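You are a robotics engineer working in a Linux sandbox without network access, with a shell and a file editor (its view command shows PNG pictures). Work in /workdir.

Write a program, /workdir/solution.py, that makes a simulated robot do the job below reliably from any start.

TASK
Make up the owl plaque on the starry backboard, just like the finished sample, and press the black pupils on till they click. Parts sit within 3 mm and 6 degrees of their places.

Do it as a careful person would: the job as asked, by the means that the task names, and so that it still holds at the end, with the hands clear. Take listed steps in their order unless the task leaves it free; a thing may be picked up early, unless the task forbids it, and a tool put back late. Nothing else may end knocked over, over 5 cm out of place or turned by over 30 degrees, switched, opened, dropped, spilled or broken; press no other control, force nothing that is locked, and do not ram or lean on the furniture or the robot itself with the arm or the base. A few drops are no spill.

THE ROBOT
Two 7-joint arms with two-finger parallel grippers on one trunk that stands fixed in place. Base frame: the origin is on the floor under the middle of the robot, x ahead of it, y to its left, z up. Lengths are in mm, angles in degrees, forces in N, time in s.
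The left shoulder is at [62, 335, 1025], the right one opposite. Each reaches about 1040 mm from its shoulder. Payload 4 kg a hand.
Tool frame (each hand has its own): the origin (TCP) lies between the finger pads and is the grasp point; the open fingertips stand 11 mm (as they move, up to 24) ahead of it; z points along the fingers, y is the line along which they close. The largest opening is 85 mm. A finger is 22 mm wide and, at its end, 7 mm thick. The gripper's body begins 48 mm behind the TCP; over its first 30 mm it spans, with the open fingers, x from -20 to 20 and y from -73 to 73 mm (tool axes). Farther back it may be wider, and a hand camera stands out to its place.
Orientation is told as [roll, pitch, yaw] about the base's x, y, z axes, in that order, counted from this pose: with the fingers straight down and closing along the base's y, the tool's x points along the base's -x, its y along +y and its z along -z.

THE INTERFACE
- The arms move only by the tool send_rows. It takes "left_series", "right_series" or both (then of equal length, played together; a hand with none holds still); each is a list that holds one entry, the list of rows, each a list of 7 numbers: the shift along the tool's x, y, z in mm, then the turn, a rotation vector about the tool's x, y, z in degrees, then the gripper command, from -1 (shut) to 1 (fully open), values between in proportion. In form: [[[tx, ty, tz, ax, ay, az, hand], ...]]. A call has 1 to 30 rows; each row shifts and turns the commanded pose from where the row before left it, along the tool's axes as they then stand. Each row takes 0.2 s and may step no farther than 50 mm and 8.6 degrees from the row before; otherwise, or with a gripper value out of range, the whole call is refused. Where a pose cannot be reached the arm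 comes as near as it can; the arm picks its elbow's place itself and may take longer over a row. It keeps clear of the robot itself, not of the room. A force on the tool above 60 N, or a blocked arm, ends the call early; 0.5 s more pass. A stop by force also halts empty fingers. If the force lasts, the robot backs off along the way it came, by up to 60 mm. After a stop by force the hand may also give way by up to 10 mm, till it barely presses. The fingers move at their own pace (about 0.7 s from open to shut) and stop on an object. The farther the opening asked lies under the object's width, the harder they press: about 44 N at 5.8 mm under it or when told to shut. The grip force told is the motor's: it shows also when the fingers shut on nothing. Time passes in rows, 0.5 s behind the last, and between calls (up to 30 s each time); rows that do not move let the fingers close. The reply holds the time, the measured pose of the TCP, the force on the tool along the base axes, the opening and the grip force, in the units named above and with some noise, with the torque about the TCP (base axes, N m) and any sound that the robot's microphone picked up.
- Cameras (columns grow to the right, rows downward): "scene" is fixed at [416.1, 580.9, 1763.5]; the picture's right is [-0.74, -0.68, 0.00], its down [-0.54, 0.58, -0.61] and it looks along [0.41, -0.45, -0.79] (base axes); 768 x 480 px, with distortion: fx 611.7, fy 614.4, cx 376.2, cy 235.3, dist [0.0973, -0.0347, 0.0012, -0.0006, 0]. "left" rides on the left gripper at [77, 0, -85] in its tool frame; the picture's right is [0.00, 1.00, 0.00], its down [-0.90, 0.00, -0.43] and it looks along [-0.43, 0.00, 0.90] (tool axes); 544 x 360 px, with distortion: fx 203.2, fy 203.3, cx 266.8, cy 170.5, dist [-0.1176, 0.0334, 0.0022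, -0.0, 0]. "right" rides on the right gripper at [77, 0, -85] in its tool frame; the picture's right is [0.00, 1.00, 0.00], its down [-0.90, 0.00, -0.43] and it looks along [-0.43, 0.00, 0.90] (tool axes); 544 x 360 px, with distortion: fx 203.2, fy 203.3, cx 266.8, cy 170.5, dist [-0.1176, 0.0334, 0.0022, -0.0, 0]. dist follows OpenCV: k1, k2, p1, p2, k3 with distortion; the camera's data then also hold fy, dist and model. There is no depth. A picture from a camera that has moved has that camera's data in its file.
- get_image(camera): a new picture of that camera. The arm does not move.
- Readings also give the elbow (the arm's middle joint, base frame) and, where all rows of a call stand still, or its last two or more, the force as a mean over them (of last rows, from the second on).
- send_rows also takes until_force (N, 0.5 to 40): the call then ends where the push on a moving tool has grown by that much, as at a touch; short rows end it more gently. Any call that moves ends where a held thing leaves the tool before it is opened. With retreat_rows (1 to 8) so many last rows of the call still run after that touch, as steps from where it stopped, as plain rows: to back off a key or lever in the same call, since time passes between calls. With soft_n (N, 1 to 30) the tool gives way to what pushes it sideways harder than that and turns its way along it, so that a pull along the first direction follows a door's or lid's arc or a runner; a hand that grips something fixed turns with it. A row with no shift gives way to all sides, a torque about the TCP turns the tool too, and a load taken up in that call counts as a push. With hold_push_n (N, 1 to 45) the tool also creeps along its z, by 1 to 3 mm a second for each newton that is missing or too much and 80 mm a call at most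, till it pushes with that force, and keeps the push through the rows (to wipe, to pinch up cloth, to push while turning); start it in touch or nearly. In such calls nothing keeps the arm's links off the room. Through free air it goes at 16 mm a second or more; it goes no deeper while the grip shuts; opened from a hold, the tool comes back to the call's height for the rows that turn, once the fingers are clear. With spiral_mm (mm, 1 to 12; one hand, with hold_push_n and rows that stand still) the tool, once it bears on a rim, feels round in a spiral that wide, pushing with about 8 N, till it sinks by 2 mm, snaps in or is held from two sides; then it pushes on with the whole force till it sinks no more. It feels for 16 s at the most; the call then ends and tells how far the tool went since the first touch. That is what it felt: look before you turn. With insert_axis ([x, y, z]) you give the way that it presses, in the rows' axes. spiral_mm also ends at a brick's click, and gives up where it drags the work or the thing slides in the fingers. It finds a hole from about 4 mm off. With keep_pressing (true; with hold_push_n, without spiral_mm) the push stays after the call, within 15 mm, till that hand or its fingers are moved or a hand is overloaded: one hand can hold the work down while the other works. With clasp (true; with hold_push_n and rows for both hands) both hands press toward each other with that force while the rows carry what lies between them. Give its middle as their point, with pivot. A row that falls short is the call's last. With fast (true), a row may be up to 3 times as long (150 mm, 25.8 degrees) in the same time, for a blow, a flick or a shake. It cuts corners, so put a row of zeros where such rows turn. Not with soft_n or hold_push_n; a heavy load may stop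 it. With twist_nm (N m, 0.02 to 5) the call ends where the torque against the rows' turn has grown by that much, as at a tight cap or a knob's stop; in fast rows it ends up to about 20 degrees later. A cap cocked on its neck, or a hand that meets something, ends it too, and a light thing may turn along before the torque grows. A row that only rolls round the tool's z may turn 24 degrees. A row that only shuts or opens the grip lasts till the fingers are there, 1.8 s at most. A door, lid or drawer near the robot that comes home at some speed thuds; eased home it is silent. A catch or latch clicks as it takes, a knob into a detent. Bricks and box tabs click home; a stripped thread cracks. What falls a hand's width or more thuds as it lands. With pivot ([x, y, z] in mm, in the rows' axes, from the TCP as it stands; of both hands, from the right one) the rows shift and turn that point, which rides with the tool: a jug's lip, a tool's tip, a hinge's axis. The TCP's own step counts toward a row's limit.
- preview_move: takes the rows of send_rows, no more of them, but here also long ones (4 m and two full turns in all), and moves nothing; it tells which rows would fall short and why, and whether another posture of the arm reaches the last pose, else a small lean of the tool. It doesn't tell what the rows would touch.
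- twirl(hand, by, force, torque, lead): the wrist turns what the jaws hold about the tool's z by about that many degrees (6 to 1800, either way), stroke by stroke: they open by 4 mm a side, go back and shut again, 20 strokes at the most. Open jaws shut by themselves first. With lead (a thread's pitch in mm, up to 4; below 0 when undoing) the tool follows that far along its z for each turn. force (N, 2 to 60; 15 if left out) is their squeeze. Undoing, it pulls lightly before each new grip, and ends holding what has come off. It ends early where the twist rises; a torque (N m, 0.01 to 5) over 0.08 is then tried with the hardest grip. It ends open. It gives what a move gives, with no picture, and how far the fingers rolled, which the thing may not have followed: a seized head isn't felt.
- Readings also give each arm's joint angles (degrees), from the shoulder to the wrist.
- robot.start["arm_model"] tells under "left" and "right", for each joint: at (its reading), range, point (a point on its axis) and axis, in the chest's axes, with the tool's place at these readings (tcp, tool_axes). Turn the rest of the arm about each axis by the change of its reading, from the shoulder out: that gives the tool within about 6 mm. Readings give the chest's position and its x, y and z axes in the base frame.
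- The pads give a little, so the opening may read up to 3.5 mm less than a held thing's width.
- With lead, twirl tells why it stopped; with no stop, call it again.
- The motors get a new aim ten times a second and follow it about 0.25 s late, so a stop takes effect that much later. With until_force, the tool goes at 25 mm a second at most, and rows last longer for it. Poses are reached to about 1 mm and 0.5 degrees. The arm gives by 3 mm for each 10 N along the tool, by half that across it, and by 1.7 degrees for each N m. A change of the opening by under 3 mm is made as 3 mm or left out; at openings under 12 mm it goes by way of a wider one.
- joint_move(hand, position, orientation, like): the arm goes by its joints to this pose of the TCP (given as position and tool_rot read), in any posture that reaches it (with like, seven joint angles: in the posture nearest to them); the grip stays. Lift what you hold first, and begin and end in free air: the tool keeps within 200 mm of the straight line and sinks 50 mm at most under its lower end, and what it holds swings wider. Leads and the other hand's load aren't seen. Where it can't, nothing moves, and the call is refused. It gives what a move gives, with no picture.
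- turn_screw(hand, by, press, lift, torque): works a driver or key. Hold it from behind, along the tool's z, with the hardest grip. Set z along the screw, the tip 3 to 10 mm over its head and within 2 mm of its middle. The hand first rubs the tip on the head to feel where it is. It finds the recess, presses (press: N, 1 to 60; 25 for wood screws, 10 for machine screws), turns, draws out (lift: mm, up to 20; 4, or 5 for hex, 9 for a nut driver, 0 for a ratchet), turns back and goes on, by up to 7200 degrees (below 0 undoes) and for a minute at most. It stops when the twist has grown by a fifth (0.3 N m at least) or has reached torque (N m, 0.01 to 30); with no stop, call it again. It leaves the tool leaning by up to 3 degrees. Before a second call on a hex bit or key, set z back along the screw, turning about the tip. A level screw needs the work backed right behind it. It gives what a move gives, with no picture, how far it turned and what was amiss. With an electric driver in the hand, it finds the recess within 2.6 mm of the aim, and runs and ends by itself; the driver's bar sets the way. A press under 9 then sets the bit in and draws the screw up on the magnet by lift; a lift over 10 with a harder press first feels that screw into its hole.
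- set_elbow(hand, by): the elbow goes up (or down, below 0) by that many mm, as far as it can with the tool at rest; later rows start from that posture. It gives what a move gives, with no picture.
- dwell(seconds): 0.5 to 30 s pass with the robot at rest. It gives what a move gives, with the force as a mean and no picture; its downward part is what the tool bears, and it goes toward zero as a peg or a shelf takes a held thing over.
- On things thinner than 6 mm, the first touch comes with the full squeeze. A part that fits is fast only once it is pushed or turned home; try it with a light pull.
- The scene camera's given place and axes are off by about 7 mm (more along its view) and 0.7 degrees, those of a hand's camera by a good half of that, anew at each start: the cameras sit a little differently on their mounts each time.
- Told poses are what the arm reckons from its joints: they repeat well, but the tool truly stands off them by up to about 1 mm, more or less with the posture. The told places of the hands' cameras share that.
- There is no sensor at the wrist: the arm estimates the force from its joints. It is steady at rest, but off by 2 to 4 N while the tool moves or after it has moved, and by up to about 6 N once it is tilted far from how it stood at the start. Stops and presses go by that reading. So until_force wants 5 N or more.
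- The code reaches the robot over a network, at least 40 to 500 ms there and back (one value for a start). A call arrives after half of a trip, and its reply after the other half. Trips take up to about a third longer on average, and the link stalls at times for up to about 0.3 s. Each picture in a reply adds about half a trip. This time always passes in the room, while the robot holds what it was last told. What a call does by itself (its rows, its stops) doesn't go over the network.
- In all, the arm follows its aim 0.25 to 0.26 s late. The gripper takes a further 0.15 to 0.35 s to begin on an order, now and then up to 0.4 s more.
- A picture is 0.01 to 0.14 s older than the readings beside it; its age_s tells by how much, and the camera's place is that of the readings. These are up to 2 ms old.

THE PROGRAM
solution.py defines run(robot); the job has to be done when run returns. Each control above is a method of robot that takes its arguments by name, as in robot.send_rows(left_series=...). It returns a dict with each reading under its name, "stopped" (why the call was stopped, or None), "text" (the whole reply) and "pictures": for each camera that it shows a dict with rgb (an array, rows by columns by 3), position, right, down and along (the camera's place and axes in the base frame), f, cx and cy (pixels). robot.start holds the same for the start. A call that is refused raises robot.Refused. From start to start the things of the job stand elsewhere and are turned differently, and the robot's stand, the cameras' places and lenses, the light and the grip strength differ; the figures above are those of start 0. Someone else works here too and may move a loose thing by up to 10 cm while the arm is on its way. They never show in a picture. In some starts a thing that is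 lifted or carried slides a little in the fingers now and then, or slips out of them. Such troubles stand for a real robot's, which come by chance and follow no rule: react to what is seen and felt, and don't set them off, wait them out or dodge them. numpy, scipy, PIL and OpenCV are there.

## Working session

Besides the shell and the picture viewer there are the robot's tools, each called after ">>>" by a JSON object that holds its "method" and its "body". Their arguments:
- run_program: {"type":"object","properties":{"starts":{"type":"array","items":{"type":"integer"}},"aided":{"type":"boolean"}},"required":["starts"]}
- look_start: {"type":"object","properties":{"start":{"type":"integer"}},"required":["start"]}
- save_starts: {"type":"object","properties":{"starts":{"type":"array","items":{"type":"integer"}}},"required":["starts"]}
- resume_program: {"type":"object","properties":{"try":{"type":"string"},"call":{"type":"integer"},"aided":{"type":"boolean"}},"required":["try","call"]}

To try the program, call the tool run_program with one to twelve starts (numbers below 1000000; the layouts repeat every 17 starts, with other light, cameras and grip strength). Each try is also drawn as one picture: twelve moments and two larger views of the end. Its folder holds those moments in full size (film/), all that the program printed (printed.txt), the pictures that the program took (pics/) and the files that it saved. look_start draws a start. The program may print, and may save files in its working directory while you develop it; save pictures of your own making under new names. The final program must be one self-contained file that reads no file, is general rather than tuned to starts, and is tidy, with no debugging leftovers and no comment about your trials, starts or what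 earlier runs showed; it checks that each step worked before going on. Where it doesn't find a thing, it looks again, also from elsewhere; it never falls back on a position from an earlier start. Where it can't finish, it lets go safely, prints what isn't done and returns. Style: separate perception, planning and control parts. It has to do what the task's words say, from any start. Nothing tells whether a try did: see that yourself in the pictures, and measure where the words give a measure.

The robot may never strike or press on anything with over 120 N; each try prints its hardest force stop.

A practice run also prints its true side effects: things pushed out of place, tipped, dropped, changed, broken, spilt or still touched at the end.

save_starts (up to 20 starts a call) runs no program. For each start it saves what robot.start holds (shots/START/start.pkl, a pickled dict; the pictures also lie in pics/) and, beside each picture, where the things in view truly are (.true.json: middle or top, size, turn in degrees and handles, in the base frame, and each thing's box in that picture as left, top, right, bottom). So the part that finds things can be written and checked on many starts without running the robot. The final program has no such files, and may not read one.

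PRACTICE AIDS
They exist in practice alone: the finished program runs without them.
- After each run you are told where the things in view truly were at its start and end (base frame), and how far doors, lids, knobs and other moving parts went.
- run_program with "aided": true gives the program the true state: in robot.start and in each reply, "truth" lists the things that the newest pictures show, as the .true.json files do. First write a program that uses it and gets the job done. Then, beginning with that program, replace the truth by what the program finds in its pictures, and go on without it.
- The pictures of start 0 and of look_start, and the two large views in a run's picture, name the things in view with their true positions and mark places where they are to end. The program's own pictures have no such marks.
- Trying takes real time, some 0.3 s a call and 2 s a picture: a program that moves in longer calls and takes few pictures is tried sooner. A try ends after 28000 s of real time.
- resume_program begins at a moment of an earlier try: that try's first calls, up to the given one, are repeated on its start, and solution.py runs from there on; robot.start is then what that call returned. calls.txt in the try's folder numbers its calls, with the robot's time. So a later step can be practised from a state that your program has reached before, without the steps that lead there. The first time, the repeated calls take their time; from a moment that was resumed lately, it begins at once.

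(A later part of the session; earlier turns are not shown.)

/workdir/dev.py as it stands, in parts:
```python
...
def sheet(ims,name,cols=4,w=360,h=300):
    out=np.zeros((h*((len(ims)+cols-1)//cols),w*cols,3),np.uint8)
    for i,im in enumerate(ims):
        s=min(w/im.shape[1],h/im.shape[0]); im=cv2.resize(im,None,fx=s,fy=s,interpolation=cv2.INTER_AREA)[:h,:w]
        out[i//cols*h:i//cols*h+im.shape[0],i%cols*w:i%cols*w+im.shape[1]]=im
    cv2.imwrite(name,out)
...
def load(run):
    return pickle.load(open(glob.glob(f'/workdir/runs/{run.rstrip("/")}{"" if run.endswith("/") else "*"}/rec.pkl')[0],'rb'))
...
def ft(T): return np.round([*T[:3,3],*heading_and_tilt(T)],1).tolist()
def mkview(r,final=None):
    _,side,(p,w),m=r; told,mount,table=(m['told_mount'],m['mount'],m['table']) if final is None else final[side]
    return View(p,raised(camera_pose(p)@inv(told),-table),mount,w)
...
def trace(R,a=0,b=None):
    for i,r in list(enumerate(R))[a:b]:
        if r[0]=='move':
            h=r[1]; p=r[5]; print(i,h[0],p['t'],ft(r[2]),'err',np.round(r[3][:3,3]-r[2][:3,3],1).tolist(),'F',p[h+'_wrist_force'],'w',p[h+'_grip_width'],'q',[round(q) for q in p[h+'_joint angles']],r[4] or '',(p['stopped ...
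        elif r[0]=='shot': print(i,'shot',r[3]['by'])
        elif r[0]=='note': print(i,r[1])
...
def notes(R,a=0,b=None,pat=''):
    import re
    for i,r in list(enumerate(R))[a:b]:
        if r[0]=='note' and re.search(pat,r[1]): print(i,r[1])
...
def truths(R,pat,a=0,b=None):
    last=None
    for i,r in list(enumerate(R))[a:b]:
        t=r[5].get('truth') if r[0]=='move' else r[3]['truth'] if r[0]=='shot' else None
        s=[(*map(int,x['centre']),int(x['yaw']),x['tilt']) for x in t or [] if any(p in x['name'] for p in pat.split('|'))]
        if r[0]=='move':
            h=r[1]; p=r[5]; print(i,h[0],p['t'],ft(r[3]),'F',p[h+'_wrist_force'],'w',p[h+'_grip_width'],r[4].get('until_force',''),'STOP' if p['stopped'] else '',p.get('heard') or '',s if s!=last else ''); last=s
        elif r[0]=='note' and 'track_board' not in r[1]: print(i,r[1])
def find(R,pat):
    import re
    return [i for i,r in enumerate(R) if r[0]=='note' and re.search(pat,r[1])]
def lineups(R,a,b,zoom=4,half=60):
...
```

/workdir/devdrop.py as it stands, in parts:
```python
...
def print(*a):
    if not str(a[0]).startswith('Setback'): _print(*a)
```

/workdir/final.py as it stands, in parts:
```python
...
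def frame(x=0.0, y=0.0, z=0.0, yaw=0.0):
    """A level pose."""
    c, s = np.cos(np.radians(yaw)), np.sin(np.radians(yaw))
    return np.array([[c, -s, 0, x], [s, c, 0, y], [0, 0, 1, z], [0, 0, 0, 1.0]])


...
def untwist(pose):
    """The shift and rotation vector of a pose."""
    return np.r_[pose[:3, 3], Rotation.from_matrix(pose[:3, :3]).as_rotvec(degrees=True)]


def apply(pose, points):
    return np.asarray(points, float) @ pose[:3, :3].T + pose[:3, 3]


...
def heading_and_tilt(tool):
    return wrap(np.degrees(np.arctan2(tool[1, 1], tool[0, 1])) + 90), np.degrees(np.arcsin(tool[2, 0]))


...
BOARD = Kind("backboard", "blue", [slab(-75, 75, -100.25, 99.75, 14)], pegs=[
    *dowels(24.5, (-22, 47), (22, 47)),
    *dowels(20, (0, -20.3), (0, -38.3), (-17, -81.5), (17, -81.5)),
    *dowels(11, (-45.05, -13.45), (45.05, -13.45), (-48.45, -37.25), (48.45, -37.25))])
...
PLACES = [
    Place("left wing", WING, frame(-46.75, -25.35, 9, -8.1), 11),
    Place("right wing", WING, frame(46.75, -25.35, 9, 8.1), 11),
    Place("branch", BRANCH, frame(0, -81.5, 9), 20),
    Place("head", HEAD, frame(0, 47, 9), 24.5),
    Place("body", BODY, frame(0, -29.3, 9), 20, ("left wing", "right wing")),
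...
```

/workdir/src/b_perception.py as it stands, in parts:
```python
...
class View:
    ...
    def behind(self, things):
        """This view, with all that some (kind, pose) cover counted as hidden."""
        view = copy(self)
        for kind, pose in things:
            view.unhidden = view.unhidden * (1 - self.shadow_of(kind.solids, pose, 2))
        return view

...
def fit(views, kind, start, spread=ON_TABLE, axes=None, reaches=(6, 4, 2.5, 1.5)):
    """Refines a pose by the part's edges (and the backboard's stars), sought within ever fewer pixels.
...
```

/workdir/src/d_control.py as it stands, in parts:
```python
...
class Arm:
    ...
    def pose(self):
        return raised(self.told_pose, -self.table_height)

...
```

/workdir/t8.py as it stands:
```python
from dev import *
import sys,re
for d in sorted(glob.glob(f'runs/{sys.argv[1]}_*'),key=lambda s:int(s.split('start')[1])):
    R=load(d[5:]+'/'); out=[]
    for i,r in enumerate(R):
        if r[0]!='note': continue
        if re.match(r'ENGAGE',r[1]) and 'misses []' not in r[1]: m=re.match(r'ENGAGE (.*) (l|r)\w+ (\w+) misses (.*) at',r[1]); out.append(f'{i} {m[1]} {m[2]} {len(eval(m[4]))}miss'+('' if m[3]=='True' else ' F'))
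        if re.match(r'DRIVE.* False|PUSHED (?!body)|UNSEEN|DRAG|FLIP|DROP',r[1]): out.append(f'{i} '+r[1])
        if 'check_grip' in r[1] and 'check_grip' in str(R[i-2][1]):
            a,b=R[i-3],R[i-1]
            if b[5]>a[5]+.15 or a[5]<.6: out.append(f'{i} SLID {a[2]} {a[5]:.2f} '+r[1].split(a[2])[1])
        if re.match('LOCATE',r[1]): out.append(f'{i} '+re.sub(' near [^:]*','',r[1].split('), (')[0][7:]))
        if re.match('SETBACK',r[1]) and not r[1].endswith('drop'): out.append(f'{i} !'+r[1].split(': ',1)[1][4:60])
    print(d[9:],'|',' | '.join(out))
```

```bash
cd /workdir; python3 - <<'E' | cut -c1-260
from dev import *
R=load('029_start310/')
notes(R,0,140,'^cal|SETB|PLAN')
for i,r in enumerate(R[:90]):
    if r[0]=='move' and r[4].get('until_force'): trace(R,i-1,i+1)
E
```

```text
43 cal [-2.77, 2.31, -19.79, 0.37, 0.07, 0.03] [661.0, -4.7, 0.0, -92.3] misfit 0.24 [33, 35, 34, 36] [760.0, 773.2]
59 cal [-3.0, 3.88, 4.85, -0.37, 0.09, 0.04] [662.1, -5.0, 0.0, -92.3] misfit 0.20 [31, 37, 31, 33] [759.7, 773.2]
60 PLAN left wing left at [552.1, 408.0, 0.0, 10.8] w26 head/tilt [101.0, 0.0] cost 0.9 stop None
63 PLAN left wing left at [552.7, 407.8, 0.0, 10.2] w26 head/tilt [100.0, 0.0] cost 0.2 stop None
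96 PLAN right wing right at [527.0, -221.8, 0.0, 0.6] w26 head/tilt [91.0, 0.0] cost 1.1 stop None
100 PLAN right wing right at [527.2, -222.7, 0.0, 0.5] w26 head/tilt [91.0, 0.0] cost 0.1 stop None
104 SETBACK in pick: the grip on the wing is 0 mm wide
115 PLAN right wing right at [527.4, -222.6, 0.0, 0.5] w26 head/tilt [90.0, 0.0] cost 2.3 stop None
118 PLAN right wing right at [527.3, -222.8, 0.0, 0.4] w26 head/tilt [90.0, 0.0] cost 1.6 stop None
125 SETBACK in pick: the grip on the wing is 0 mm wide
136 PLAN right wing right at [527.4, -222.5, 0.0, 0.5] w26 head/tilt [90.0, 0.0] cost 3.8 stop None
139 PLAN right wing right at [527.3, -222.8, 0.0, 0.5] w26 head/tilt [90.0, 0.0] cost 3.1 stop None
31 r 60.4 [633.1, -134.8, 71.3, 19.2, -0.1] err [0.0, 0.0, 0.3] F [-0.4, -0.1, -1.4] w 0.0 q [20, 51, 2, 67, -2, 62, 2]   
32 r 62.0 [633.1, -134.8, 49.6, 19.2, -0.1] err [0.2, 0.1, -0.5] F [-0.3, -2.5, -1.3] w 0.0 q [20, 53, 2, 68, -2, 60, 2] {'until_force': 6.0}  
32 r 62.0 [633.1, -134.8, 49.6, 19.2, -0.1] err [0.2, 0.1, -0.5] F [-0.3, -2.5, -1.3] w 0.0 q [20, 53, 2, 68, -2, 60, 2] {'until_force': 6.0}  
33 r 64.3 [633.3, -134.7, -0.9, 19.2, -0.1] err [-0.1, -0.1, 38.3] F [1.6, 0.5, -0.2] w 0.0 q [19, 54, 2, 68, -2, 58, 2] {'until_force': 5} stopped in row 8 (right hand): the force on the tool changed by as muc 
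47 l 93.2 [538.6, -136.2, 70.3, -44.5, 0.0] err [0.1, -0.1, -1.1] F [-1.7, 0.1, 0.7] w 0.0 q [38, 62, -17, 46, 16, 74, -7]   
48 l 94.8 [538.7, -136.3, 47.2, -44.5, 0.1] err [0.1, 0.0, 0.6] F [-2.5, -0.2, 2.2] w 0.0 q [38, 63, -17, 47, 16, 71, -7] {'until_force': 6.0}  
48 l 94.8 [538.7, -136.3, 47.2, -44.5, 0.1] err [0.1, 0.0, 0.6] F [-2.5, -0.2, 2.2] w 0.0 q [38, 63, -17, 47, 16, 71, -7] {'until_force': 6.0}  
49 l 98.7 [538.8, -136.3, -2.2, -44.5, 0.0] err [-0.4, 0.5, 26.1] F [-1.8, 0.4, 3.1] w 0.0 q [38, 65, -17, 48, 16, 69, -7] {'until_force': 5} stopped in row 16 (left hand): the force on the tool changed by as muc 
66 l 137.8 [551.6, 413.7, 43.4, 100.2, 0.0] err [0.2, -0.2, 0.6] F [-1.8, 0.1, 0.2] w 42.0 q [-2, 42, 13, 95, -12, 45, -80]   
67 l 139.8 [551.8, 413.5, 25.4, 100.0, 0.2] err [0.2, 0.3, -0.6] F [-2.3, 0.3, 1.6] w 42.0 q [-3, 44, 11, 95, -11, 42, -81] {'until_force': 6.0}  
84 l 152.6 [645.2, 41.5, 48.3, -10.2, 0.1] err [-0.1, 0.4, -0.3] F [-3.1, 1.6, 1.2] w 26.0 q [21, 60, -14, 53, 13, 68, -23]   
85 l 154.4 [645.1, 41.9, 25.6, -10.2, 0.2] err [-0.5, -0.3, 18.7] F [-3.9, 2.4, 1.3] w 26.0 q [21, 60, -14, 54, 13, 67, -23] {'until_force': 6.0} stopped in row 6 (left hand): the force on the tool changed by as much 
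86 ENGAGE left wing left True misses [] at [-0.5, 0.2, 9.5] rel 0.0
87 l 157.0 [644.6, 41.6, 18.4, -10.2, 0.2] err [0.4, 0.0, 15.9] F [-2.6, 2.2, 3.6] w 26.0 q [21, 61, -14, 54, 13, 66, -23] {'until_force': 12} stopped in row 10 (left hand): the force on the tool changed by as muc 
```

```bash
cd /workdir; python3 - <<'E' | cut -c1-200
from dev import *
for d in sorted(glob.glob('runs/02[5-9]_*')):
    if not glob.glob(d+'/rec.pkl'): continue
    R=load(d[5:]+'/')
    e=[r for r in R if r[0]=='end'][0][4]
    print(d[5:],{h:round(float(e[h][2]),1) for h in e},[r[1].split('misfit')[1][:5] for r in R if r[0]=='note' and r[1].startswith('cal')])
E
```

```text
025_start102 {'left': 760.4, 'right': 759.7} [' 0.11', ' 0.18']
025_start111 {'left': 759.3, 'right': 760.1} [' 0.18', ' 0.31']
025_start219 {'left': 759.5, 'right': 759.7} [' 0.14', ' 0.16']
025_start233 {'left': 764.3, 'right': 759.5} [' 0.16', ' 0.21']
025_start238 {'left': 759.9, 'right': 759.7} [' 0.17', ' 0.19']
025_start245 {'left': 758.9, 'right': 759.7} [' 0.13', ' 0.19']
025_start261 {'left': 759.4, 'right': 759.9} [' 0.15', ' 0.19']
025_start29 {'left': 759.7, 'right': 759.6} [' 0.15', ' 0.12']
025_start45 {'left': 759.5, 'right': 759.8} [' 0.14', ' 0.14']
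025_start55 {'left': 759.7, 'right': 759.8} [' 0.15', ' 0.15']
027_start233 {'left': 759.2, 'right': 759.4} [' 0.16', ' 0.16']
027_start300 {'left': 759.4, 'right': 759.7} [' 0.14', ' 0.18']
027_start301 {'left': 759.6, 'right': 759.7} [' 0.12', ' 0.20']
027_start302 {'left': 759.6, 'right': 759.6} [' 0.18', ' 0.13']
027_start303 {'left': 759.5, 'right': 760.0} [' 0.18', ' 0.14']
027_start304 {'left': 759.9, 'right': 760.0} [' 0.14', ' 0.14']
027_start305 {'left': 760.1, 'right': 759.6} [' 0.19', ' 0.14']
027_start306 {'left': 760.0, 'right': 759.4} [' 0.16', ' 0.13']
027_start307 {'left': 759.5, 'right': 759.7} [' 0.16', ' 0.14']
027_start308 {'left': 759.9, 'right': 759.8} [' 0.23', ' 0.21']
027_start45 {'left': 759.6, 'right': 759.5} [' 0.15', ' 0.13']
028_start309 {'left': 759.9, 'right': 759.7} [' 0.17', ' 0.14']
029_start310 {'left': 759.7, 'right': 773.2} [' 0.24', ' 0.20']
029_start311 {'left': 759.7, 'right': 758.6} [' 16.8', ' 0.19', ' 0.15']
029_start312 {'left': 759.8, 'right': 759.4} [' 0.14', ' 0.18']
029_start313 {'left': 759.3, 'right': 759.8} [' 0.11', ' 0.21']
029_start314 {'left': 759.5, 'right': 759.3} [' 0.14', ' 0.12']
029_start315 {'left': 759.9, 'right': 760.3} [' 0.14', ' 0.12']
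029_start316 {'left': 759.8, 'right': 759.8} [' 0.20', ' 0.11']
029_start317 {'left': 759.4, 'right': 759.9} [' 0.22', ' 0.19']
029_start318 {'left': 759.5, 'right': 759.9} [' 0.22', ' 0.20']
029_start319 {'left': 759.9, 'right': 759.5} [' 0.23', ' 0.17']
029_start320 {'left': 760.0, 'right': 760.1} [' 0.19', ' 0.12']
029_start321 {'left': 759.3, 'right': 759.4} [' 0.11', ' 0.15']
```

```bash
cd /workdir; python3 t8.py 029 | grep -v start310 | cut -c1-900; python3 - <<'E' | cut -c1-220
from dev import *
R=load('029_start312/'); i=find(R,'SETBACK')[0]; truths(R,'branch',i-10,i+1)
R=load('029_start319/'); i=find(R,'SETBACK')[0]; truths(R,'feet',i-24,i+14)
E
```

```text
start311 | 
start312 | 150 !grip on the branch is 0 mm wide | 160 branch: [([582.7, 291.0, 0.1, 95.7], 0, 0.99 | 167 branch: [([582.4, 291.1, -0.0, 95.6], 0, 1.0 | 263 body l 1miss | 387 beak r 2miss
start313 | 429 left pupil l 1miss
start314 | 3 FLIP untangled | 281 feet r 3miss F | 292 feet r 3miss
start315 | 402 PUSHED left eye disc
start316 | 71 !wing slipped out of the fingers | 83 wing: [([606.2, 59.7, 14.7, -101.2], 27, 0.98 | 107 wing: [([562.9, 368.4, -0.3, -26.3], 0, 1.0 | 108 FLIP done | 120 !grip on the wing is 0 mm wide | 130 wing: [([531.4, 427.6, -0.7, -27.4], 0, 1.0 | 237 !head slipped out of the fingers | 249 head: [([692.9, -68.8, 8.4, -81.2], 0, 1.0 | 276 head: [([701.3, -179.5, 0.0, -136.7], 0, 0.99 | 277 FLIP done | 535 !pupil slipped out of the fingers | 545 pupil: [([583.1, 360.0, -0.8, 1.7], 0, 0.98
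start317 | 
start318 | 
start319 | 91 left wing l 2miss | 179 PUSHED branch | 301 UNSEEN feet | 302 !feet cannot be seen on the pegs | 312 feet: [([547.1, 107.3, 25.9, -3.3], 48, 0.94 | 338 feet: [([538.2, 199.7, -0.4, 74.9], 0, 0.99 | 339 FLIP done | 445 beak l 3miss F | 469 beak l 6miss F | 480 beak l 6miss | 523 left eye disc l 3miss F | 541 left eye disc l 4miss
start320 | 101 left wing l 3miss F | 115 left wing l 4miss | 427 DRIVE right eye disc False at [0.7, -0.0, 18.4]  | 441 right eye disc l 1miss | 469 PUSHED right eye disc
start321 | 86 left wing l 1miss | 89 DRIVE left wing False at [-0.2, -0.7, 13.5]  | 100 left wing l 1miss | 441 PUSHED right eye disc
140 PLAN branch left at [543.8, 224.3, 0.0, 99.5] w18 head/tilt [-81.0, 0.0] cost 1.1 stop None
141 r 214.1 [379.9, -479.6, 291.6, 0.1, -0.1] F [1.3, 0.1, -0.8] w 85.1    [(544, 224, 764, 99, 0)]
142 l 217.8 [543.4, 224.5, 81.1, -80.3, 0.3] F [-0.1, 0.8, -0.5] w 85.1    
144 PLAN branch left at [543.3, 223.6, 0.0, 99.2] w18 head/tilt [-81.0, 0.0] cost 0.1 stop None
145 l 219.7 [542.7, 223.1, 43.7, -80.8, -0.3] F [2.1, 0.5, 0.4] w 34.1    [(583, 292, 764, 96, 0)]
146 l 220.6 [543.9, 224.1, 43.9, -80.8, -0.1] F [1.4, 0.1, -0.4] w 34.1    
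147 l 221.6 [542.9, 223.7, 44.1, -80.8, 0.2] F [0.8, 0.1, -0.4] w 34.1    
148 l 223.6 [542.9, 223.6, 25.2, -80.8, 0.2] F [0.4, 0.8, 0.3] w 34.1 6.0   
149 l 224.9 [542.9, 223.7, 25.2, -80.8, 0.2] F [0.4, 0.7, 0.2] w 0.0    
150 SETBACK in pick: the grip on the branch is 0 mm wide
278   fit see_grip feet 0.95 d=[-0.58, -0.84, 0.17, 0.02, -0.07, 0.29]
279 r 372.9 [545.8, 108.5, 54.9, 85.7, -0.2] F [1.5, -0.1, -2.3] w 56.8    [(546, 111, 800, -4, 2)]
282   fit check_grip feet 0.81 d=[1.07, 0.02, 0.13, 0.06, 0.55, -0.04]
284   fit check_grip feet 0.90 d=[3.24, -0.05, -1.87, 0.11, 4.25, -0.24]
287 r 374.4 [545.7, 108.8, 53.0, 85.7, -0.7] F [1.3, 0.0, -1.8] w 56.8    [(546, 111, 798, -4, 2)]
288 r 375.6 [546.0, 108.8, 51.9, 85.2, -0.6] F [1.0, -0.2, -1.8] w 56.8    [(546, 111, 797, -4, 2)]
289 r 376.7 [545.9, 108.2, 52.8, 85.7, -0.7] F [0.7, -0.4, -2.0] w 56.8    [(546, 110, 798, -4, 2)]
290 r 378.5 [546.7, 108.0, 48.5, 85.7, -0.7] F [1.3, 0.0, -1.1] w 56.8 6.0 STOP  [(547, 110, 794, -4, 2)]
291 ENGAGE feet right True misses [] at [0.7, -0.4, 9.6] rel 0.0
292 r 380.4 [547.2, 108.6, 47.4, 85.8, -0.7] F [1.0, 0.4, -1.4] w 56.8 12 STOP  [(548, 110, 793, -4, 2)]
293 r 383.6 [547.1, 108.9, 38.5, 85.8, -0.3] F [1.6, 0.5, -0.7] w 56.8 18 STOP  [(547, 113, 790, -4, 41)]
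294 DRIVE feet True at [1.2, 0.6, -0.4] 
295 r 384.9 [546.5, 107.7, 38.1, 85.8, -0.8] F [1.2, 0.5, -1.3] w 63.6    [(547, 112, 789, -3, 47)]
296 r 386.5 [546.7, 107.7, 58.8, 85.8, -0.7] F [0.9, 0.1, -2.2] w 63.6    
297 r 388.3 [546.3, 108.0, 93.1, 85.8, -0.7] F [1.5, -0.9, -1.5] w 85.3    
301 UNSEEN feet
302 SETBACK in verify: the feet cannot be seen on the pegs
303 r 393.9 [378.1, -478.9, 291.0, 0.0, 0.0] F [0.4, 0.8, -1.8] w 85.3    
304 l 398.5 [558.6, 151.4, 109.9, -104.9, -0.0] F [-2.0, 0.5, -0.1] w 85.3    
306 l 402.9 [507.2, 127.4, 130.3, -25.3, 0.1] F [-0.8, 1.4, -1.2] w 85.3    
308 l 407.2 [522.9, 72.1, 109.6, 55.2, -0.2] F [-1.3, 1.1, -1.8] w 85.3    
312 LOCATE feet near [547.8, 108.4, 18.2, 175.8]: [([547.1, 107.3, 25.9, -3.3], 48, 0.94), ([547.1, 107.3, 25.8, -3.3], 48, 0.94)]
313 PLAN feet left at [547.1, 107.3, 25.9, -3.3] w57 head/tilt [-93.0, 48.0] cost 0.9 stop RESCUE
314 l 419.2 [547.3, 122.3, 96.6, -93.0, 48.3] F [1.5, 3.6, -0.4] w 85.3    
```

```bash
cd /workdir; python3 - <<'E' | cut -c1-220
from dev import *
import re
rows=[]
for d in sorted(glob.glob('runs/02[3-9]_*')):
    if not glob.glob(d+'/rec.pkl'): continue
    R=load(d[5:]+'/'); board=None; tool=None; nm=0
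    for r in R:
        if r[0]=='shot' and r[3]['scene']: board=r[3]['scene']['board']
        if r[0]=='move': tool=r[3]; side=r[1]
        if r[0]=='note':
            m=re.match(r'ENGAGE (.*) (l|r)\w+ True misses (.*) at (\[.*\]) rel',r[1])
            if m: nm=len(eval(m[3])); eng=np.array(eval(m[4]))
            m=re.match(r'DRIVE (.*) True at (\[.*\])',r[1])
            if m:
                o=np.array(eval(m[2])); h=heading_and_tilt(tool)
                rows.append((d[9:],m[1].replace('left ','').replace('right ',''),side,nm,board[:3,:3].T@o,frame(yaw=h[0])[:3,:3].T@o,h[1],eng))
import collections
for k in sorted({r[1] for r in rows}):
    rs=[r for r in rows if r[1]==k]
    B=np.array([r[4] for r in rs]); T=np.array([r[5] for r in rs])
    print(k,len(rs),'miss rate %.2f'%np.mean([r[3]>0 for r in rs]),'max',max(r[3] for r in rs),'board',B.mean(0).round(2)[:2],B.std(0).round(2)[:2],'tool',T.mean(0).round(2)[:2],T.std(0).round(2)[:2])
for r in rows:
    if r[3]>=3: print(r[0],r[1],r[2],r[3],'board',r[4].round(1)[:2],'tool',r[5].round(1)[:2],'tilt',round(r[6]))
E
```

```text
beak 32 miss rate 0.19 max 7 board [-0.04 -0.09] [0.4  0.68] tool [-0.11  0.1 ] [0.6  0.49]
body 33 miss rate 0.09 max 1 board [-0.2  -0.05] [0.4  0.47] tool [-0.07  0.19] [0.47 0.4 ]
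branch 34 miss rate 0.03 max 1 board [0.03 0.08] [0.54 0.43] tool [0.03 0.05] [0.54 0.43]
eye disc 63 miss rate 0.08 max 4 board [-0.02  0.01] [0.4  0.46] tool [0.04 0.02] [0.47 0.38]
feet 34 miss rate 0.06 max 3 board [-0.21  0.06] [0.34 0.44] tool [0.1  0.12] [0.43 0.38]
head 32 miss rate 0.00 max 0 board [-0.1   0.08] [0.35 0.37] tool [ 0.17 -0.09] [0.37 0.32]
heart 32 miss rate 0.06 max 2 board [-0.04  0.07] [0.41 0.37] tool [ 0.09 -0.09] [0.36 0.4 ]
pupil 63 miss rate 0.14 max 4 board [0.03 0.02] [0.5  0.62] tool [0.01 0.02] [0.56 0.57]
wing 66 miss rate 0.12 max 4 board [-0.08  0.09] [0.46 0.41] tool [-0.02  0.05] [0.43 0.46]
start29 wing left 4 board [-1.1  0.5] tool [0.3 1.2] tilt 1
start29 pupil left 4 board [-1. -2.] tool [-1.3  1.8] tilt 0
start29 pupil left 4 board [-0.9 -0.6] tool [-0.8  0.7] tilt 16
start302 beak left 7 board [-0.5 -1.7] tool [-1.3  1.3] tilt 0
start305 beak left 3 board [ 0.8 -1.5] tool [-1.7  0. ] tilt 1
start308 beak left 7 board [-1.  -0.1] tool [0.4 0.9] tilt 0
start314 feet right 3 board [ 0.2 -0.9] tool [-0.9 -0.2] tilt -1
start319 beak left 6 board [-0.6 -1.5] tool [-1.   1.2] tilt 1
start319 eye disc left 4 board [ 0.2 -1.5] tool [-0.9  1.2] tilt -1
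start320 wing left 4 board [-1.1 -0.6] tool [-0.7  1. ] tilt 1
```

```bash
cd /workdir; cat > t30.py <<'E'
from dev import *
import re,sys
rows=[]
for d in sorted(glob.glob('runs/02[3-9]_*')+glob.glob('runs/03*')):
    if not glob.glob(d+'/rec.pkl'): continue
    R=load(d[5:]+'/'); board=None; tool=None; nm=0
    for r in R:
        if r[0]=='shot' and r[3]['scene']: board=r[3]['scene']['board']
        if r[0]=='move': tool=r[3]; side=r[1]; q=r[5][side+'_joint angles']
        if r[0]=='note':
            m=re.match(r'ENGAGE (.*) (l|r)\w+ True misses (.*) at (\[.*\]) rel',r[1])
            if m: ms=eval(m[3]); eng=np.array(eval(m[4]))
            m=re.match(r'DRIVE (.*) True at (\[.*\])',r[1])
            if m:
                o=np.array(eval(m[2])); h=heading_and_tilt(tool)
                rows.append((d[5:],m[1].replace('left ','').replace('right ',''),side,len(ms),o,frame(yaw=h[0])[:3,:3].T@o,h,eng,ms,tool,q))
pickle.dump(rows,open('v/rows.pkl','wb'))
E
python3 t30.py; python3 - <<'E' | cut -c1-220
from dev import *
rows=pickle.load(open('v/rows.pkl','rb'))
for s in ('left','right'):
    rs=[r for r in rows if r[2]==s]; B=np.array([r[4] for r in rs]); T=np.array([r[5] for r in rs])
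    print(s,len(rs),'miss %.2f'%np.mean([r[3]>0 for r in rs]),'base',B.mean(0).round(2),B.std(0).round(2),'tool',T.mean(0).round(2),T.std(0).round(2))
for d in ('025_start29','029_start319','027_start302','027_start308','029_start320'):
    print(d)
    for r in rows:
        if r[0]==d and r[2]=='left': print('  ',r[1],r[3],'base',r[4][:2],'tool',r[5].round(1)[:2],np.round(r[6]),r[8] if r[3] else '')
E
```

```text
left 209 miss 0.16 base [0.02 0.03 1.4 ] [0.49 0.54 3.32] tool [-0.03  0.07  1.4 ] [0.52 0.51 3.32]
right 180 miss 0.02 base [ 0.1   0.09 -0.05] [0.44 0.35 1.23] tool [ 0.08  0.   -0.05] [0.43 0.36 1.23]
025_start29
   wing 4 base [0.5 1.1] tool [0.3 1.2] [-9.  1.] [[-0.6, 0.4], [0.8, -0.5], [-0.1, -0.7], [0.7, -0.0]]
   wing 1 base [-0.  -0.1] tool [-0.  -0.1] [7. 1.] [[0.5, -0.1]]
   branch 0 base [ 0.4 -0.9] tool [0.9 0.4] [-91.  -0.] 
   head 0 base [0.  0.3] tool [-0.3 -0. ] [-91.   8.] 
   body 1 base [-1.5 -0.2] tool [-1.5 -0.2] [-0. -0.] [[0.3, 0.1]]
   heart 0 base [-0.2  0.1] tool [-0.2 -0. ] [-32.   0.] 
   beak 0 base [0.7 0.1] tool [-0.7  0.2] [-152.    0.] 
   eye disc 2 base [-0.3  0.4] tool [-0.2  0.5] [14.  0.] [[0.5, 0.1], [-0.1, -0.6]]
   eye disc 0 base [ 0.1 -0.3] tool [ 0.3 -0.1] [-62.   8.] 
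   pupil 4 base [-2.  1.] tool [-1.3  1.8] [29.  0.] [[0.1, -0.1], [0.1, 0.5], [-0.6, -0.5], [1.0, -0.4]]
   pupil 4 base [-0.6  0.9] tool [-0.8  0.7] [-17.  16.] [[0.7, -0.5], [-0.7, 0.6], [-0.0, -0.7], [1.3, 0.2]]
029_start319
   wing 2 base [-0.6 -0.7] tool [-0.8  0.4] [78.  0.] [[-0.3, 0.6], [0.3, -0.7]]
   branch 0 base [-0.4 -0.3] tool [-0.4 -0.3] [-4.  0.] 
   body 0 base [0.4 0.5] tool [-0.5  0.4] [-95.   0.] 
   feet 0 base [ 0.1 -0.1] tool [0.1 0.1] [-94.  -0.] 
   heart 0 base [0.1 0.1] tool [ 0.1 -0. ] [54. 16.] 
   beak 6 base [0.7 1.4] tool [-1.   1.2] [-65.   1.] [[0.0, -0.4], [0.3, 0.3], [-0.7, 0.6], [-1.2, -1.0], [1.1, -1.3], [1.8, 0.7]]
   eye disc 4 base [-0.1  1.5] tool [-0.9  1.2] [-35.  -1.] [[0.4, 0.1], [-0.5, -0.6], [-0.9, 0.7], [1.3, -1.0]]
   pupil 0 base [0.3 1.2] tool [-0.4  1.2] [-34.   0.] 
027_start302
   wing 1 base [ 0.3 -0.5] tool [-0.4 -0.4] [78.  8.] [[0.0, 0.7]]
   branch 0 base [ 0.4 -0.1] tool [ 0.4 -0.1] [-4.  0.] 
   body 0 base [0.2 0.4] tool [-0.4  0.2] [-94.  -1.] 
   heart 0 base [ 1.1 -0.2] tool [ 0.5 -1. ] [56. 16.] 
   beak 7 base [0.6 1.7] tool [-1.3  1.3] [-65.   0.] [[0.0, 0.4], [-0.0, -1.0], [-1.1, 0.3], [0.7, 0.3], [1.3, -0.7], [-0.4, 1.4], [-0.8, -0.5]]
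   eye disc 0 base [0.6 0.2] tool [0.4 0.5] [-35.  -1.] 
   pupil 1 base [-0.2  1.1] tool [-0.8  0.8] [-35.   0.] [[0.4, -0.6]]
027_start308
   branch 0 base [0.3 0.2] tool [-0.2  0.3] [-89.   0.] 
   body 1 base [-0.3  1.4] tool [-0.3  1.4] [1. 0.] [[0.0, -0.3]]
   heart 0 base [-0.3 -0.2] tool [ 0.4 -0. ] [-143.   -8.] 
   beak 7 base [-0.1  1. ] tool [0.4 0.9] [30. -0.] [[-0.3, 0.3], [0.8, -0.4], [-0.8, -1.1], [0.4, 1.1], [-0.9, 0.1], [0.5, -1.2], [1.3, 0.2]]
   eye disc 0 base [-0.1 -0.2] tool [-0.2 -0.2] [17. -0.] 
029_start320
   wing 4 base [-0.6  1.1] tool [-0.7  1. ] [-8.  1.] [[0.6, 0.2], [-0.1, 0.1], [-1.1, -0.7], [0.6, -0.8]]
   branch 0 base [0.2 0.1] tool [-0.1  0.2] [-90.  -8.] 
   body 0 base [-0.4  0.4] tool [-0.4  0.4] [-0.  0.] 
   eye disc 1 base [-0.8  0.3] tool [-0.8 -0.4] [-46.  10.] [[0.6, -0.5]]
```

```bash
cd /workdir; python3 - <<'E' | cut -c1-200
from dev import *
import re
R=load('029_start319/'); trace(R,425,447)
E
```

```text
425   fit track_board backboard 0.95 d=[-0.09, -0.06, -0.06, -0.03, -0.08, -0.01]
426 l 536.0 [536.5, 1.8, 57.0, -65.5, 0.7] err [0.4, 0.5, -0.6] F [-1.2, -0.3, -1.3] w 16.0 q [22, 51, -24, 75, 22, 57, 16]   
427 l 537.2 [536.5, 1.8, 57.0, -65.5, 0.7] err [0.3, -0.9, 0.6] F [-1.7, 0.1, -1.5] w 16.0 q [22, 51, -24, 75, 22, 58, 16]   
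428 l 538.4 [536.5, 1.8, 57.0, -65.5, 0.7] err [-0.6, 0.7, -0.4] F [-0.4, 0.0, -2.2] w 16.0 q [22, 51, -24, 75, 22, 58, 16]   
429 l 539.6 [536.5, 1.8, 57.0, -65.5, 0.7] err [0.1, -0.6, -0.7] F [-1.2, 0.9, -1.6] w 16.0 q [22, 52, -24, 75, 22, 58, 16]   
430 l 540.7 [536.5, 1.8, 57.0, -65.5, 0.7] err [0.4, 0.5, 0.5] F [-1.0, 0.2, -2.2] w 16.0 q [22, 51, -24, 75, 22, 58, 16]   
431 l 541.9 [536.5, 1.8, 57.0, -65.5, 0.7] err [-1.0, -0.6, 0.4] F [-0.4, 0.8, -1.7] w 16.0 q [22, 51, -24, 75, 22, 58, 16]   
432 l 543.1 [536.5, 1.8, 57.0, -65.5, 0.7] err [0.4, 0.6, -0.8] F [-1.1, 0.2, -1.2] w 16.0 q [22, 52, -24, 75, 22, 58, 16]   
433 l 544.2 [536.5, 1.8, 57.0, -65.5, 0.7] err [0.1, -0.6, 0.5] F [-1.3, 0.9, -2.1] w 16.0 q [22, 51, -24, 75, 22, 58, 16]   
434 l 546.0 [536.6, 1.2, 34.3, -65.7, 0.7] err [0.0, 0.2, 20.0] F [-1.0, 1.1, -0.4] w 16.0 q [22, 52, -24, 75, 22, 58, 16] {'until_force': 6.0} stopped in row 5 (left hand): the force on the tool chan
435 l 547.1 [536.6, 1.4, 57.3, -65.7, 0.7] err [0.2, -0.2, 0.4] F [-0.8, 0.9, -1.5] w 16.0 q [22, 51, -24, 75, 22, 58, 16]   
436 l 548.3 [536.5, 2.6, 57.0, -65.5, 0.7] err [0.2, 0.7, -1.0] F [-0.4, 0.5, 0.0] w 16.0 q [22, 51, -24, 75, 22, 58, 16]   
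437 l 549.4 [536.5, 2.6, 57.0, -65.5, 0.7] err [0.3, -0.9, 0.8] F [-0.5, 1.2, -0.3] w 16.0 q [22, 51, -24, 75, 22, 58, 16]   
438 l 550.6 [536.5, 2.6, 57.0, -65.5, 0.7] err [-0.6, 0.5, -0.5] F [-0.5, 0.1, -0.1] w 16.0 q [22, 51, -24, 75, 22, 57, 16]   
439 l 551.8 [536.5, 2.6, 57.0, -65.5, 0.7] err [0.1, -0.4, 0.0] F [-0.4, 0.9, -0.8] w 16.0 q [22, 51, -24, 76, 22, 57, 16]   
440 l 553.4 [536.6, 2.2, 34.3, -65.7, 0.9] err [0.1, -0.1, 19.9] F [-0.5, 0.6, 0.1] w 16.0 q [22, 51, -24, 76, 22, 57, 16] {'until_force': 6.0} stopped in row 5 (left hand): the force on the tool chan
441 l 554.6 [536.7, 2.1, 57.2, -65.7, 0.9] err [-0.2, 0.3, -0.1] F [-1.0, 1.2, -1.9] w 16.0 q [22, 51, -24, 76, 22, 57, 16]   
442 l 555.7 [535.5, 2.2, 57.0, -65.5, 0.7] err [-0.0, 0.0, -0.1] F [-0.2, 1.7, -1.9] w 16.0 q [22, 51, -24, 75, 22, 58, 16]   
443 l 557.5 [535.5, 2.2, 34.3, -65.7, 0.7] err [0.4, 0.2, 20.0] F [-0.6, 2.2, -0.5] w 16.0 q [22, 51, -24, 75, 22, 57, 16] {'until_force': 6.0} stopped in row 5 (left hand): the force on the tool chan
444 l 558.6 [535.9, 2.4, 57.3, -65.7, 0.7] err [-0.1, -0.3, 0.2] F [-0.8, 2.1, -2.6] w 16.0 q [22, 51, -24, 75, 22, 58, 16]   
445 ENGAGE beak left False misses [[0.0, -0.4], [0.3, 0.3], [-0.7, 0.6]] at [-0.8, 0.3, 14.0] rel 0.0
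446 l 560.6 [536.5, 1.8, 59.5, -65.5, 0.7] err [-0.3, -0.1, -0.4] F [-1.5, 0.6, -1.3] w 16.0 q [22, 51, -24, 75, 21, 58, 16]   
```

```bash
cd /workdir; python3 - <<'E' | cut -c1-220
from dev import *
R=load('029_start319/'); ims=lineups(R,425,545,); sheet(ims[:4],'v/a.png',cols=2,w=680,h=560)
E
```

```text
(no output)
```

View /workdir/v/a.png

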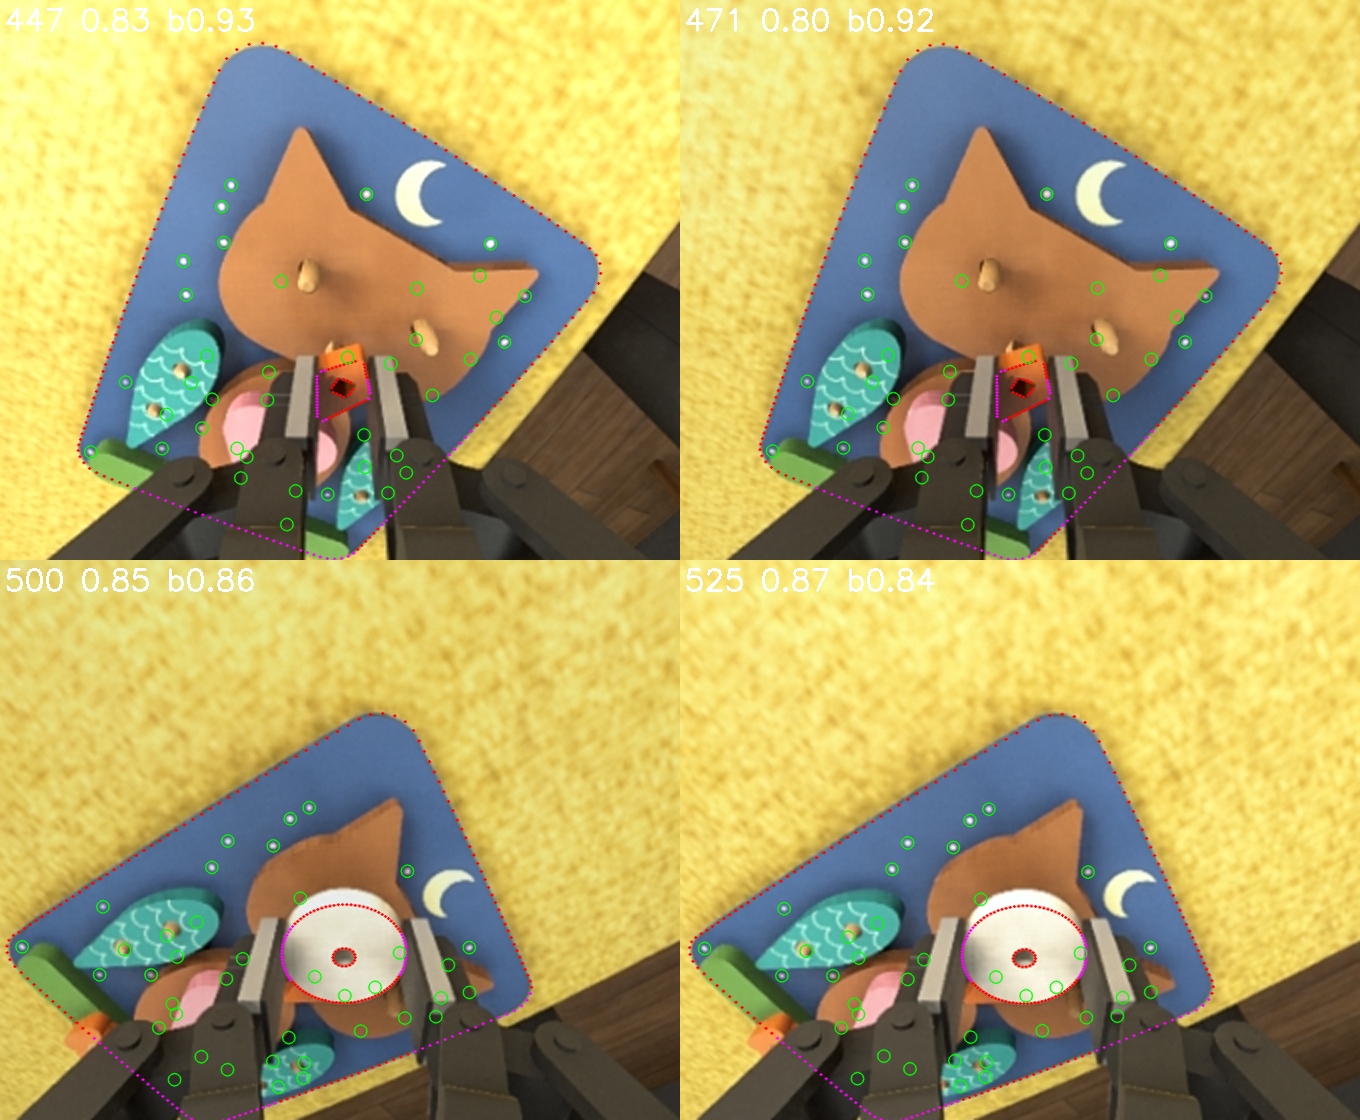

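```bash
cd /workdir; python3 - <<'E' | cut -c1-220
from dev import *
for run,a,b in (('029_start319/',400,640),):
  R=load(run); print([r[1] for r in R if r[0]=='note' and r[1].startswith('cal')])
  for i,r in list(enumerate(R))[a:b]:
    if r[0]=='shot': shot=r
    if r[0]=='fit' and r[1]=='track_board':
        v=mkview(shot); sc=shot[3]['scene']; P={p.name:p for p in PLACES}
        vv=v.behind([(P[n].kind,r[4]@T) for n,T in sc['seated']])
        f=fit([vv],BOARD,r[4],(3,3,5,3,3,1.5))
        eye=lambda T:np.round(apply(T,(0,25,9)),2).tolist()
        print(i,shot[1][0],shot[3]['by'][1][:7],ft(v.tool),eye(r[4]),np.round(r[4][:2,2]*57.3,2),'free',eye(f.pose),np.round(f.pose[:2,2]*57.3,2),len(v.stars))
    if r[0]=='note' and r[1][:5] in('ENGAG','DRIVE'): print('    ',r[1][:25],r[1].split(' at ')[1])
E
```

```text
['cal [0.08, -2.85, 3.21, -0.5, -0.02, -0.01] [540.6, 29.8, 0.0, 176.0] misfit 0.23 [36, 34, 36, 37] [760.0, 759.5]', 'cal [-2.64, -2.79, 0.96, -0.14, -0.22, -0.06] [540.4, 28.2, 0.0, 175.6] misfit 0.17 [35, 32, 37, 37] 
402 l verify [547.2, 46.6, 98.8, 54.1, 16.3] [538.88, -0.5, 9.24] [-0.05  0.22] free [538.88, -0.5, 9.13] [-0.1   0.33] 3
424 l line_up [535.1, 0.5, 60.4, -65.5, 0.2] [538.99, -0.45, 9.18] [0.03 0.19] free [538.99, -0.45, 9.14] [0.06 0.13] 7
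     ENGAGE beak left False mi [-0.8, 0.3, 14.0] rel 0.0
452 l line_up [535.1, 0.5, 58.9, -65.2, 0.8] [538.9, -0.5, 9.01] [0.07 0.12] free [538.9, -0.51, 8.99] [0.07 0.05] 7
     ENGAGE beak left False mi [1.7, 0.6, 13.9] rel 0.0
476 l line_up [535.3, 0.5, 59.4, -65.3, 1.1] [539.27, -0.61, 9.12] [0.09 0.09] free [539.27, -0.62, 9.1] [0.08 0.02] 7
     ENGAGE beak left True mis [0.7, 1.4, 0.0] rel 0.0
     DRIVE beak True at [0.7,  [0.7, 1.4, 0.0] 
486 l verify [536.1, 1.8, 97.9, -65.3, 1.3] [539.0, -0.7, 8.99] [0.11 0.09] free [539.03, -0.66, 8.9] [0.19 0.08] 6
505 l line_up [557.8, -26.4, 62.7, -34.9, 0.3] [539.04, -0.48, 9.06] [0.1  0.14] free [539.07, -0.53, 9.2] [0.13 0.27] 5
     ENGAGE left eye disc left [-1.1, 0.8, 18.5] rel 0.0
530 l line_up [558.7, -26.7, 62.4, -35.3, -0.3] [539.22, -0.35, 9.24] [0.09 0.2 ] free [539.25, -0.41, 9.36] [0.09 0.32] 6
     ENGAGE left eye disc left [-0.1, 1.5, -0.6] rel 0.0
     DRIVE left eye disc True  [-0.1, 1.5, -0.6] 
547 l verify [558.3, -24.8, 97.0, -35.0, -0.5] [539.1, -0.56, 9.19] [0.08 0.2 ] free [539.09, -0.56, 9.18] [0.12 0.2 ] 5
567 r line_up [516.4, -19.7, 62.2, 25.2, -0.1] [539.18, 0.82, 9.23] [-0.06  0.09] free [539.18, 0.8, 9.1] [-0.17 -0.01] 6
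     ENGAGE right eye disc rig [-0.3, 0.2, 0.3] rel 0.0
     DRIVE right eye disc True [-0.3, 0.2, 0.3] 
577 r verify [515.7, -17.2, 96.3, 26.0, -0.1] [539.3, 0.94, 8.74] [-0.09  0.05] free [539.3, 0.92, 8.61] [-0.18 -0.02] 6
597 l line_up [556.4, -25.1, 62.2, -33.9, 0.4] [539.06, -0.37, 8.98] [-0.02  0.07] free [539.09, -0.41, 9.2] [0.11 0.12] 5
     ENGAGE left pupil left Tr [0.4, 0.7, 2.1] rel 0.0
     DRIVE left pupil True at  [0.3, 1.2, 0.6] click
610 l verify [557.2, -25.2, 107.3, -34.0, 0.4] [538.58, -1.16, 8.88] [-0.01  0.1 ] free [538.55, -1.18, 8.83] [0.07 0.26] 5
630 r line_up [516.3, -19.8, 63.4, 39.6, -0.2] [539.03, -0.08, 9.26] [-0.1   0.03] free [538.98, -0.07, 9.22] [-0.37 -0.08] 5
     ENGAGE right pupil right  [-0.4, -0.2, 1.4] rel 0.0
```

```bash
cd /workdir; python3 - <<'E' | cut -c1-220
from dev import *
for run in ('029_start319/','027_start302/','027_start308/','029_start320/','025_start29/','029_start317/'):
  R=load(run); D={'left':[],'right':[]}; L=[]
  for i,r in enumerate(R):
    if r[0]=='shot':
        v=mkview(r); d=untwist(inv(r[3]['pose'])@v.tool); D[r[1]].append(d)
        if 'line_up' in r[3]['by'] and r[1]=='left': L.append(np.round(d[:2],1).tolist())
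  print(run,{h:(np.median(D[h],0).round(2).tolist(),np.std(D[h],0).round(2)[:3].tolist()) for h in D}); print(L)
E
```

```text
029_start319/ {'left': ([0.13, 1.52, 0.16, -0.13, 0.12, -0.03], [0.53, 0.37, 0.2]), 'right': ([0.37, -0.48, 0.15, -0.13, 0.01, -0.03], [0.17, 0.24, 0.21])}
[[-1.1, 1.2], [0.0, 1.6], [0.3, 0.9], [0.2, 0.8], [-0.7, 1.6], [0.4, 1.2], [0.6, 1.5], [0.7, 1.1], [0.2, 1.7], [0.5, 1.6], [0.0, 1.5]]
027_start302/ {'left': ([-0.07, 1.26, 0.01, -0.14, 0.04, 0.04], [0.38, 0.31, 0.27]), 'right': ([0.27, -0.19, -0.06, -0.09, 0.02, -0.04], [0.18, 0.24, 0.23])}
[[-0.5, 0.5], [-0.2, 1.4], [0.7, 0.6], [-0.4, 1.4], [0.4, 1.4], [0.4, 0.9], [0.6, 1.1], [0.3, 1.3], [-0.0, 1.1]]
027_start308/ {'left': ([0.17, 1.33, -0.17, -0.01, -0.08, -0.0], [0.34, 0.47, 0.17]), 'right': ([0.16, -0.75, -0.13, 0.05, 0.02, 0.03], [0.22, 0.23, 0.15])}
[[0.6, 0.6], [0.4, 1.4], [0.5, -0.3], [-0.2, 1.5], [0.0, 1.5], [-0.2, 1.4], [-0.1, 1.3]]
029_start320/ {'left': ([1.4, -0.56, 0.19, -0.06, 0.12, -0.05], [0.38, 0.43, 0.18]), 'right': ([-0.37, -0.29, 0.16, -0.07, 0.11, -0.05], [0.21, 0.22, 0.16])}
[[1.5, -0.6], [1.4, -0.6], [0.5, -1.0], [1.7, -0.3], [1.3, -1.1], [1.1, -1.2]]
025_start29/ {'left': ([1.28, 1.07, 0.23, -0.17, 0.08, 0.01], [0.49, 0.51, 0.21]), 'right': ([-0.32, -0.14, -0.04, -0.16, 0.12, -0.08], [0.18, 0.09, 0.14])}
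[[1.3, 0.9], [1.5, 1.1], [0.9, 1.2], [1.1, -0.1], [1.2, 0.1], [1.2, 1.1], [1.3, 0.5], [0.6, -0.6], [1.1, 1.4], [1.2, 1.3], [1.3, 0.5], [0.6, 1.2], [0.9, 1.7], [1.7, 1.4], [1.6, 0.9]]
029_start317/ {'left': ([0.21, -1.35, 0.07, 0.13, -0.19, -0.05], [0.47, 0.34, 0.15]), 'right': ([-0.61, 0.16, -0.19, 0.15, -0.15, 0.04], [0.22, 0.24, 0.17])}
[[0.3, -1.8], [0.5, -1.3], [-0.5, -1.1], [0.4, -1.7], [0.2, -1.4]]
```

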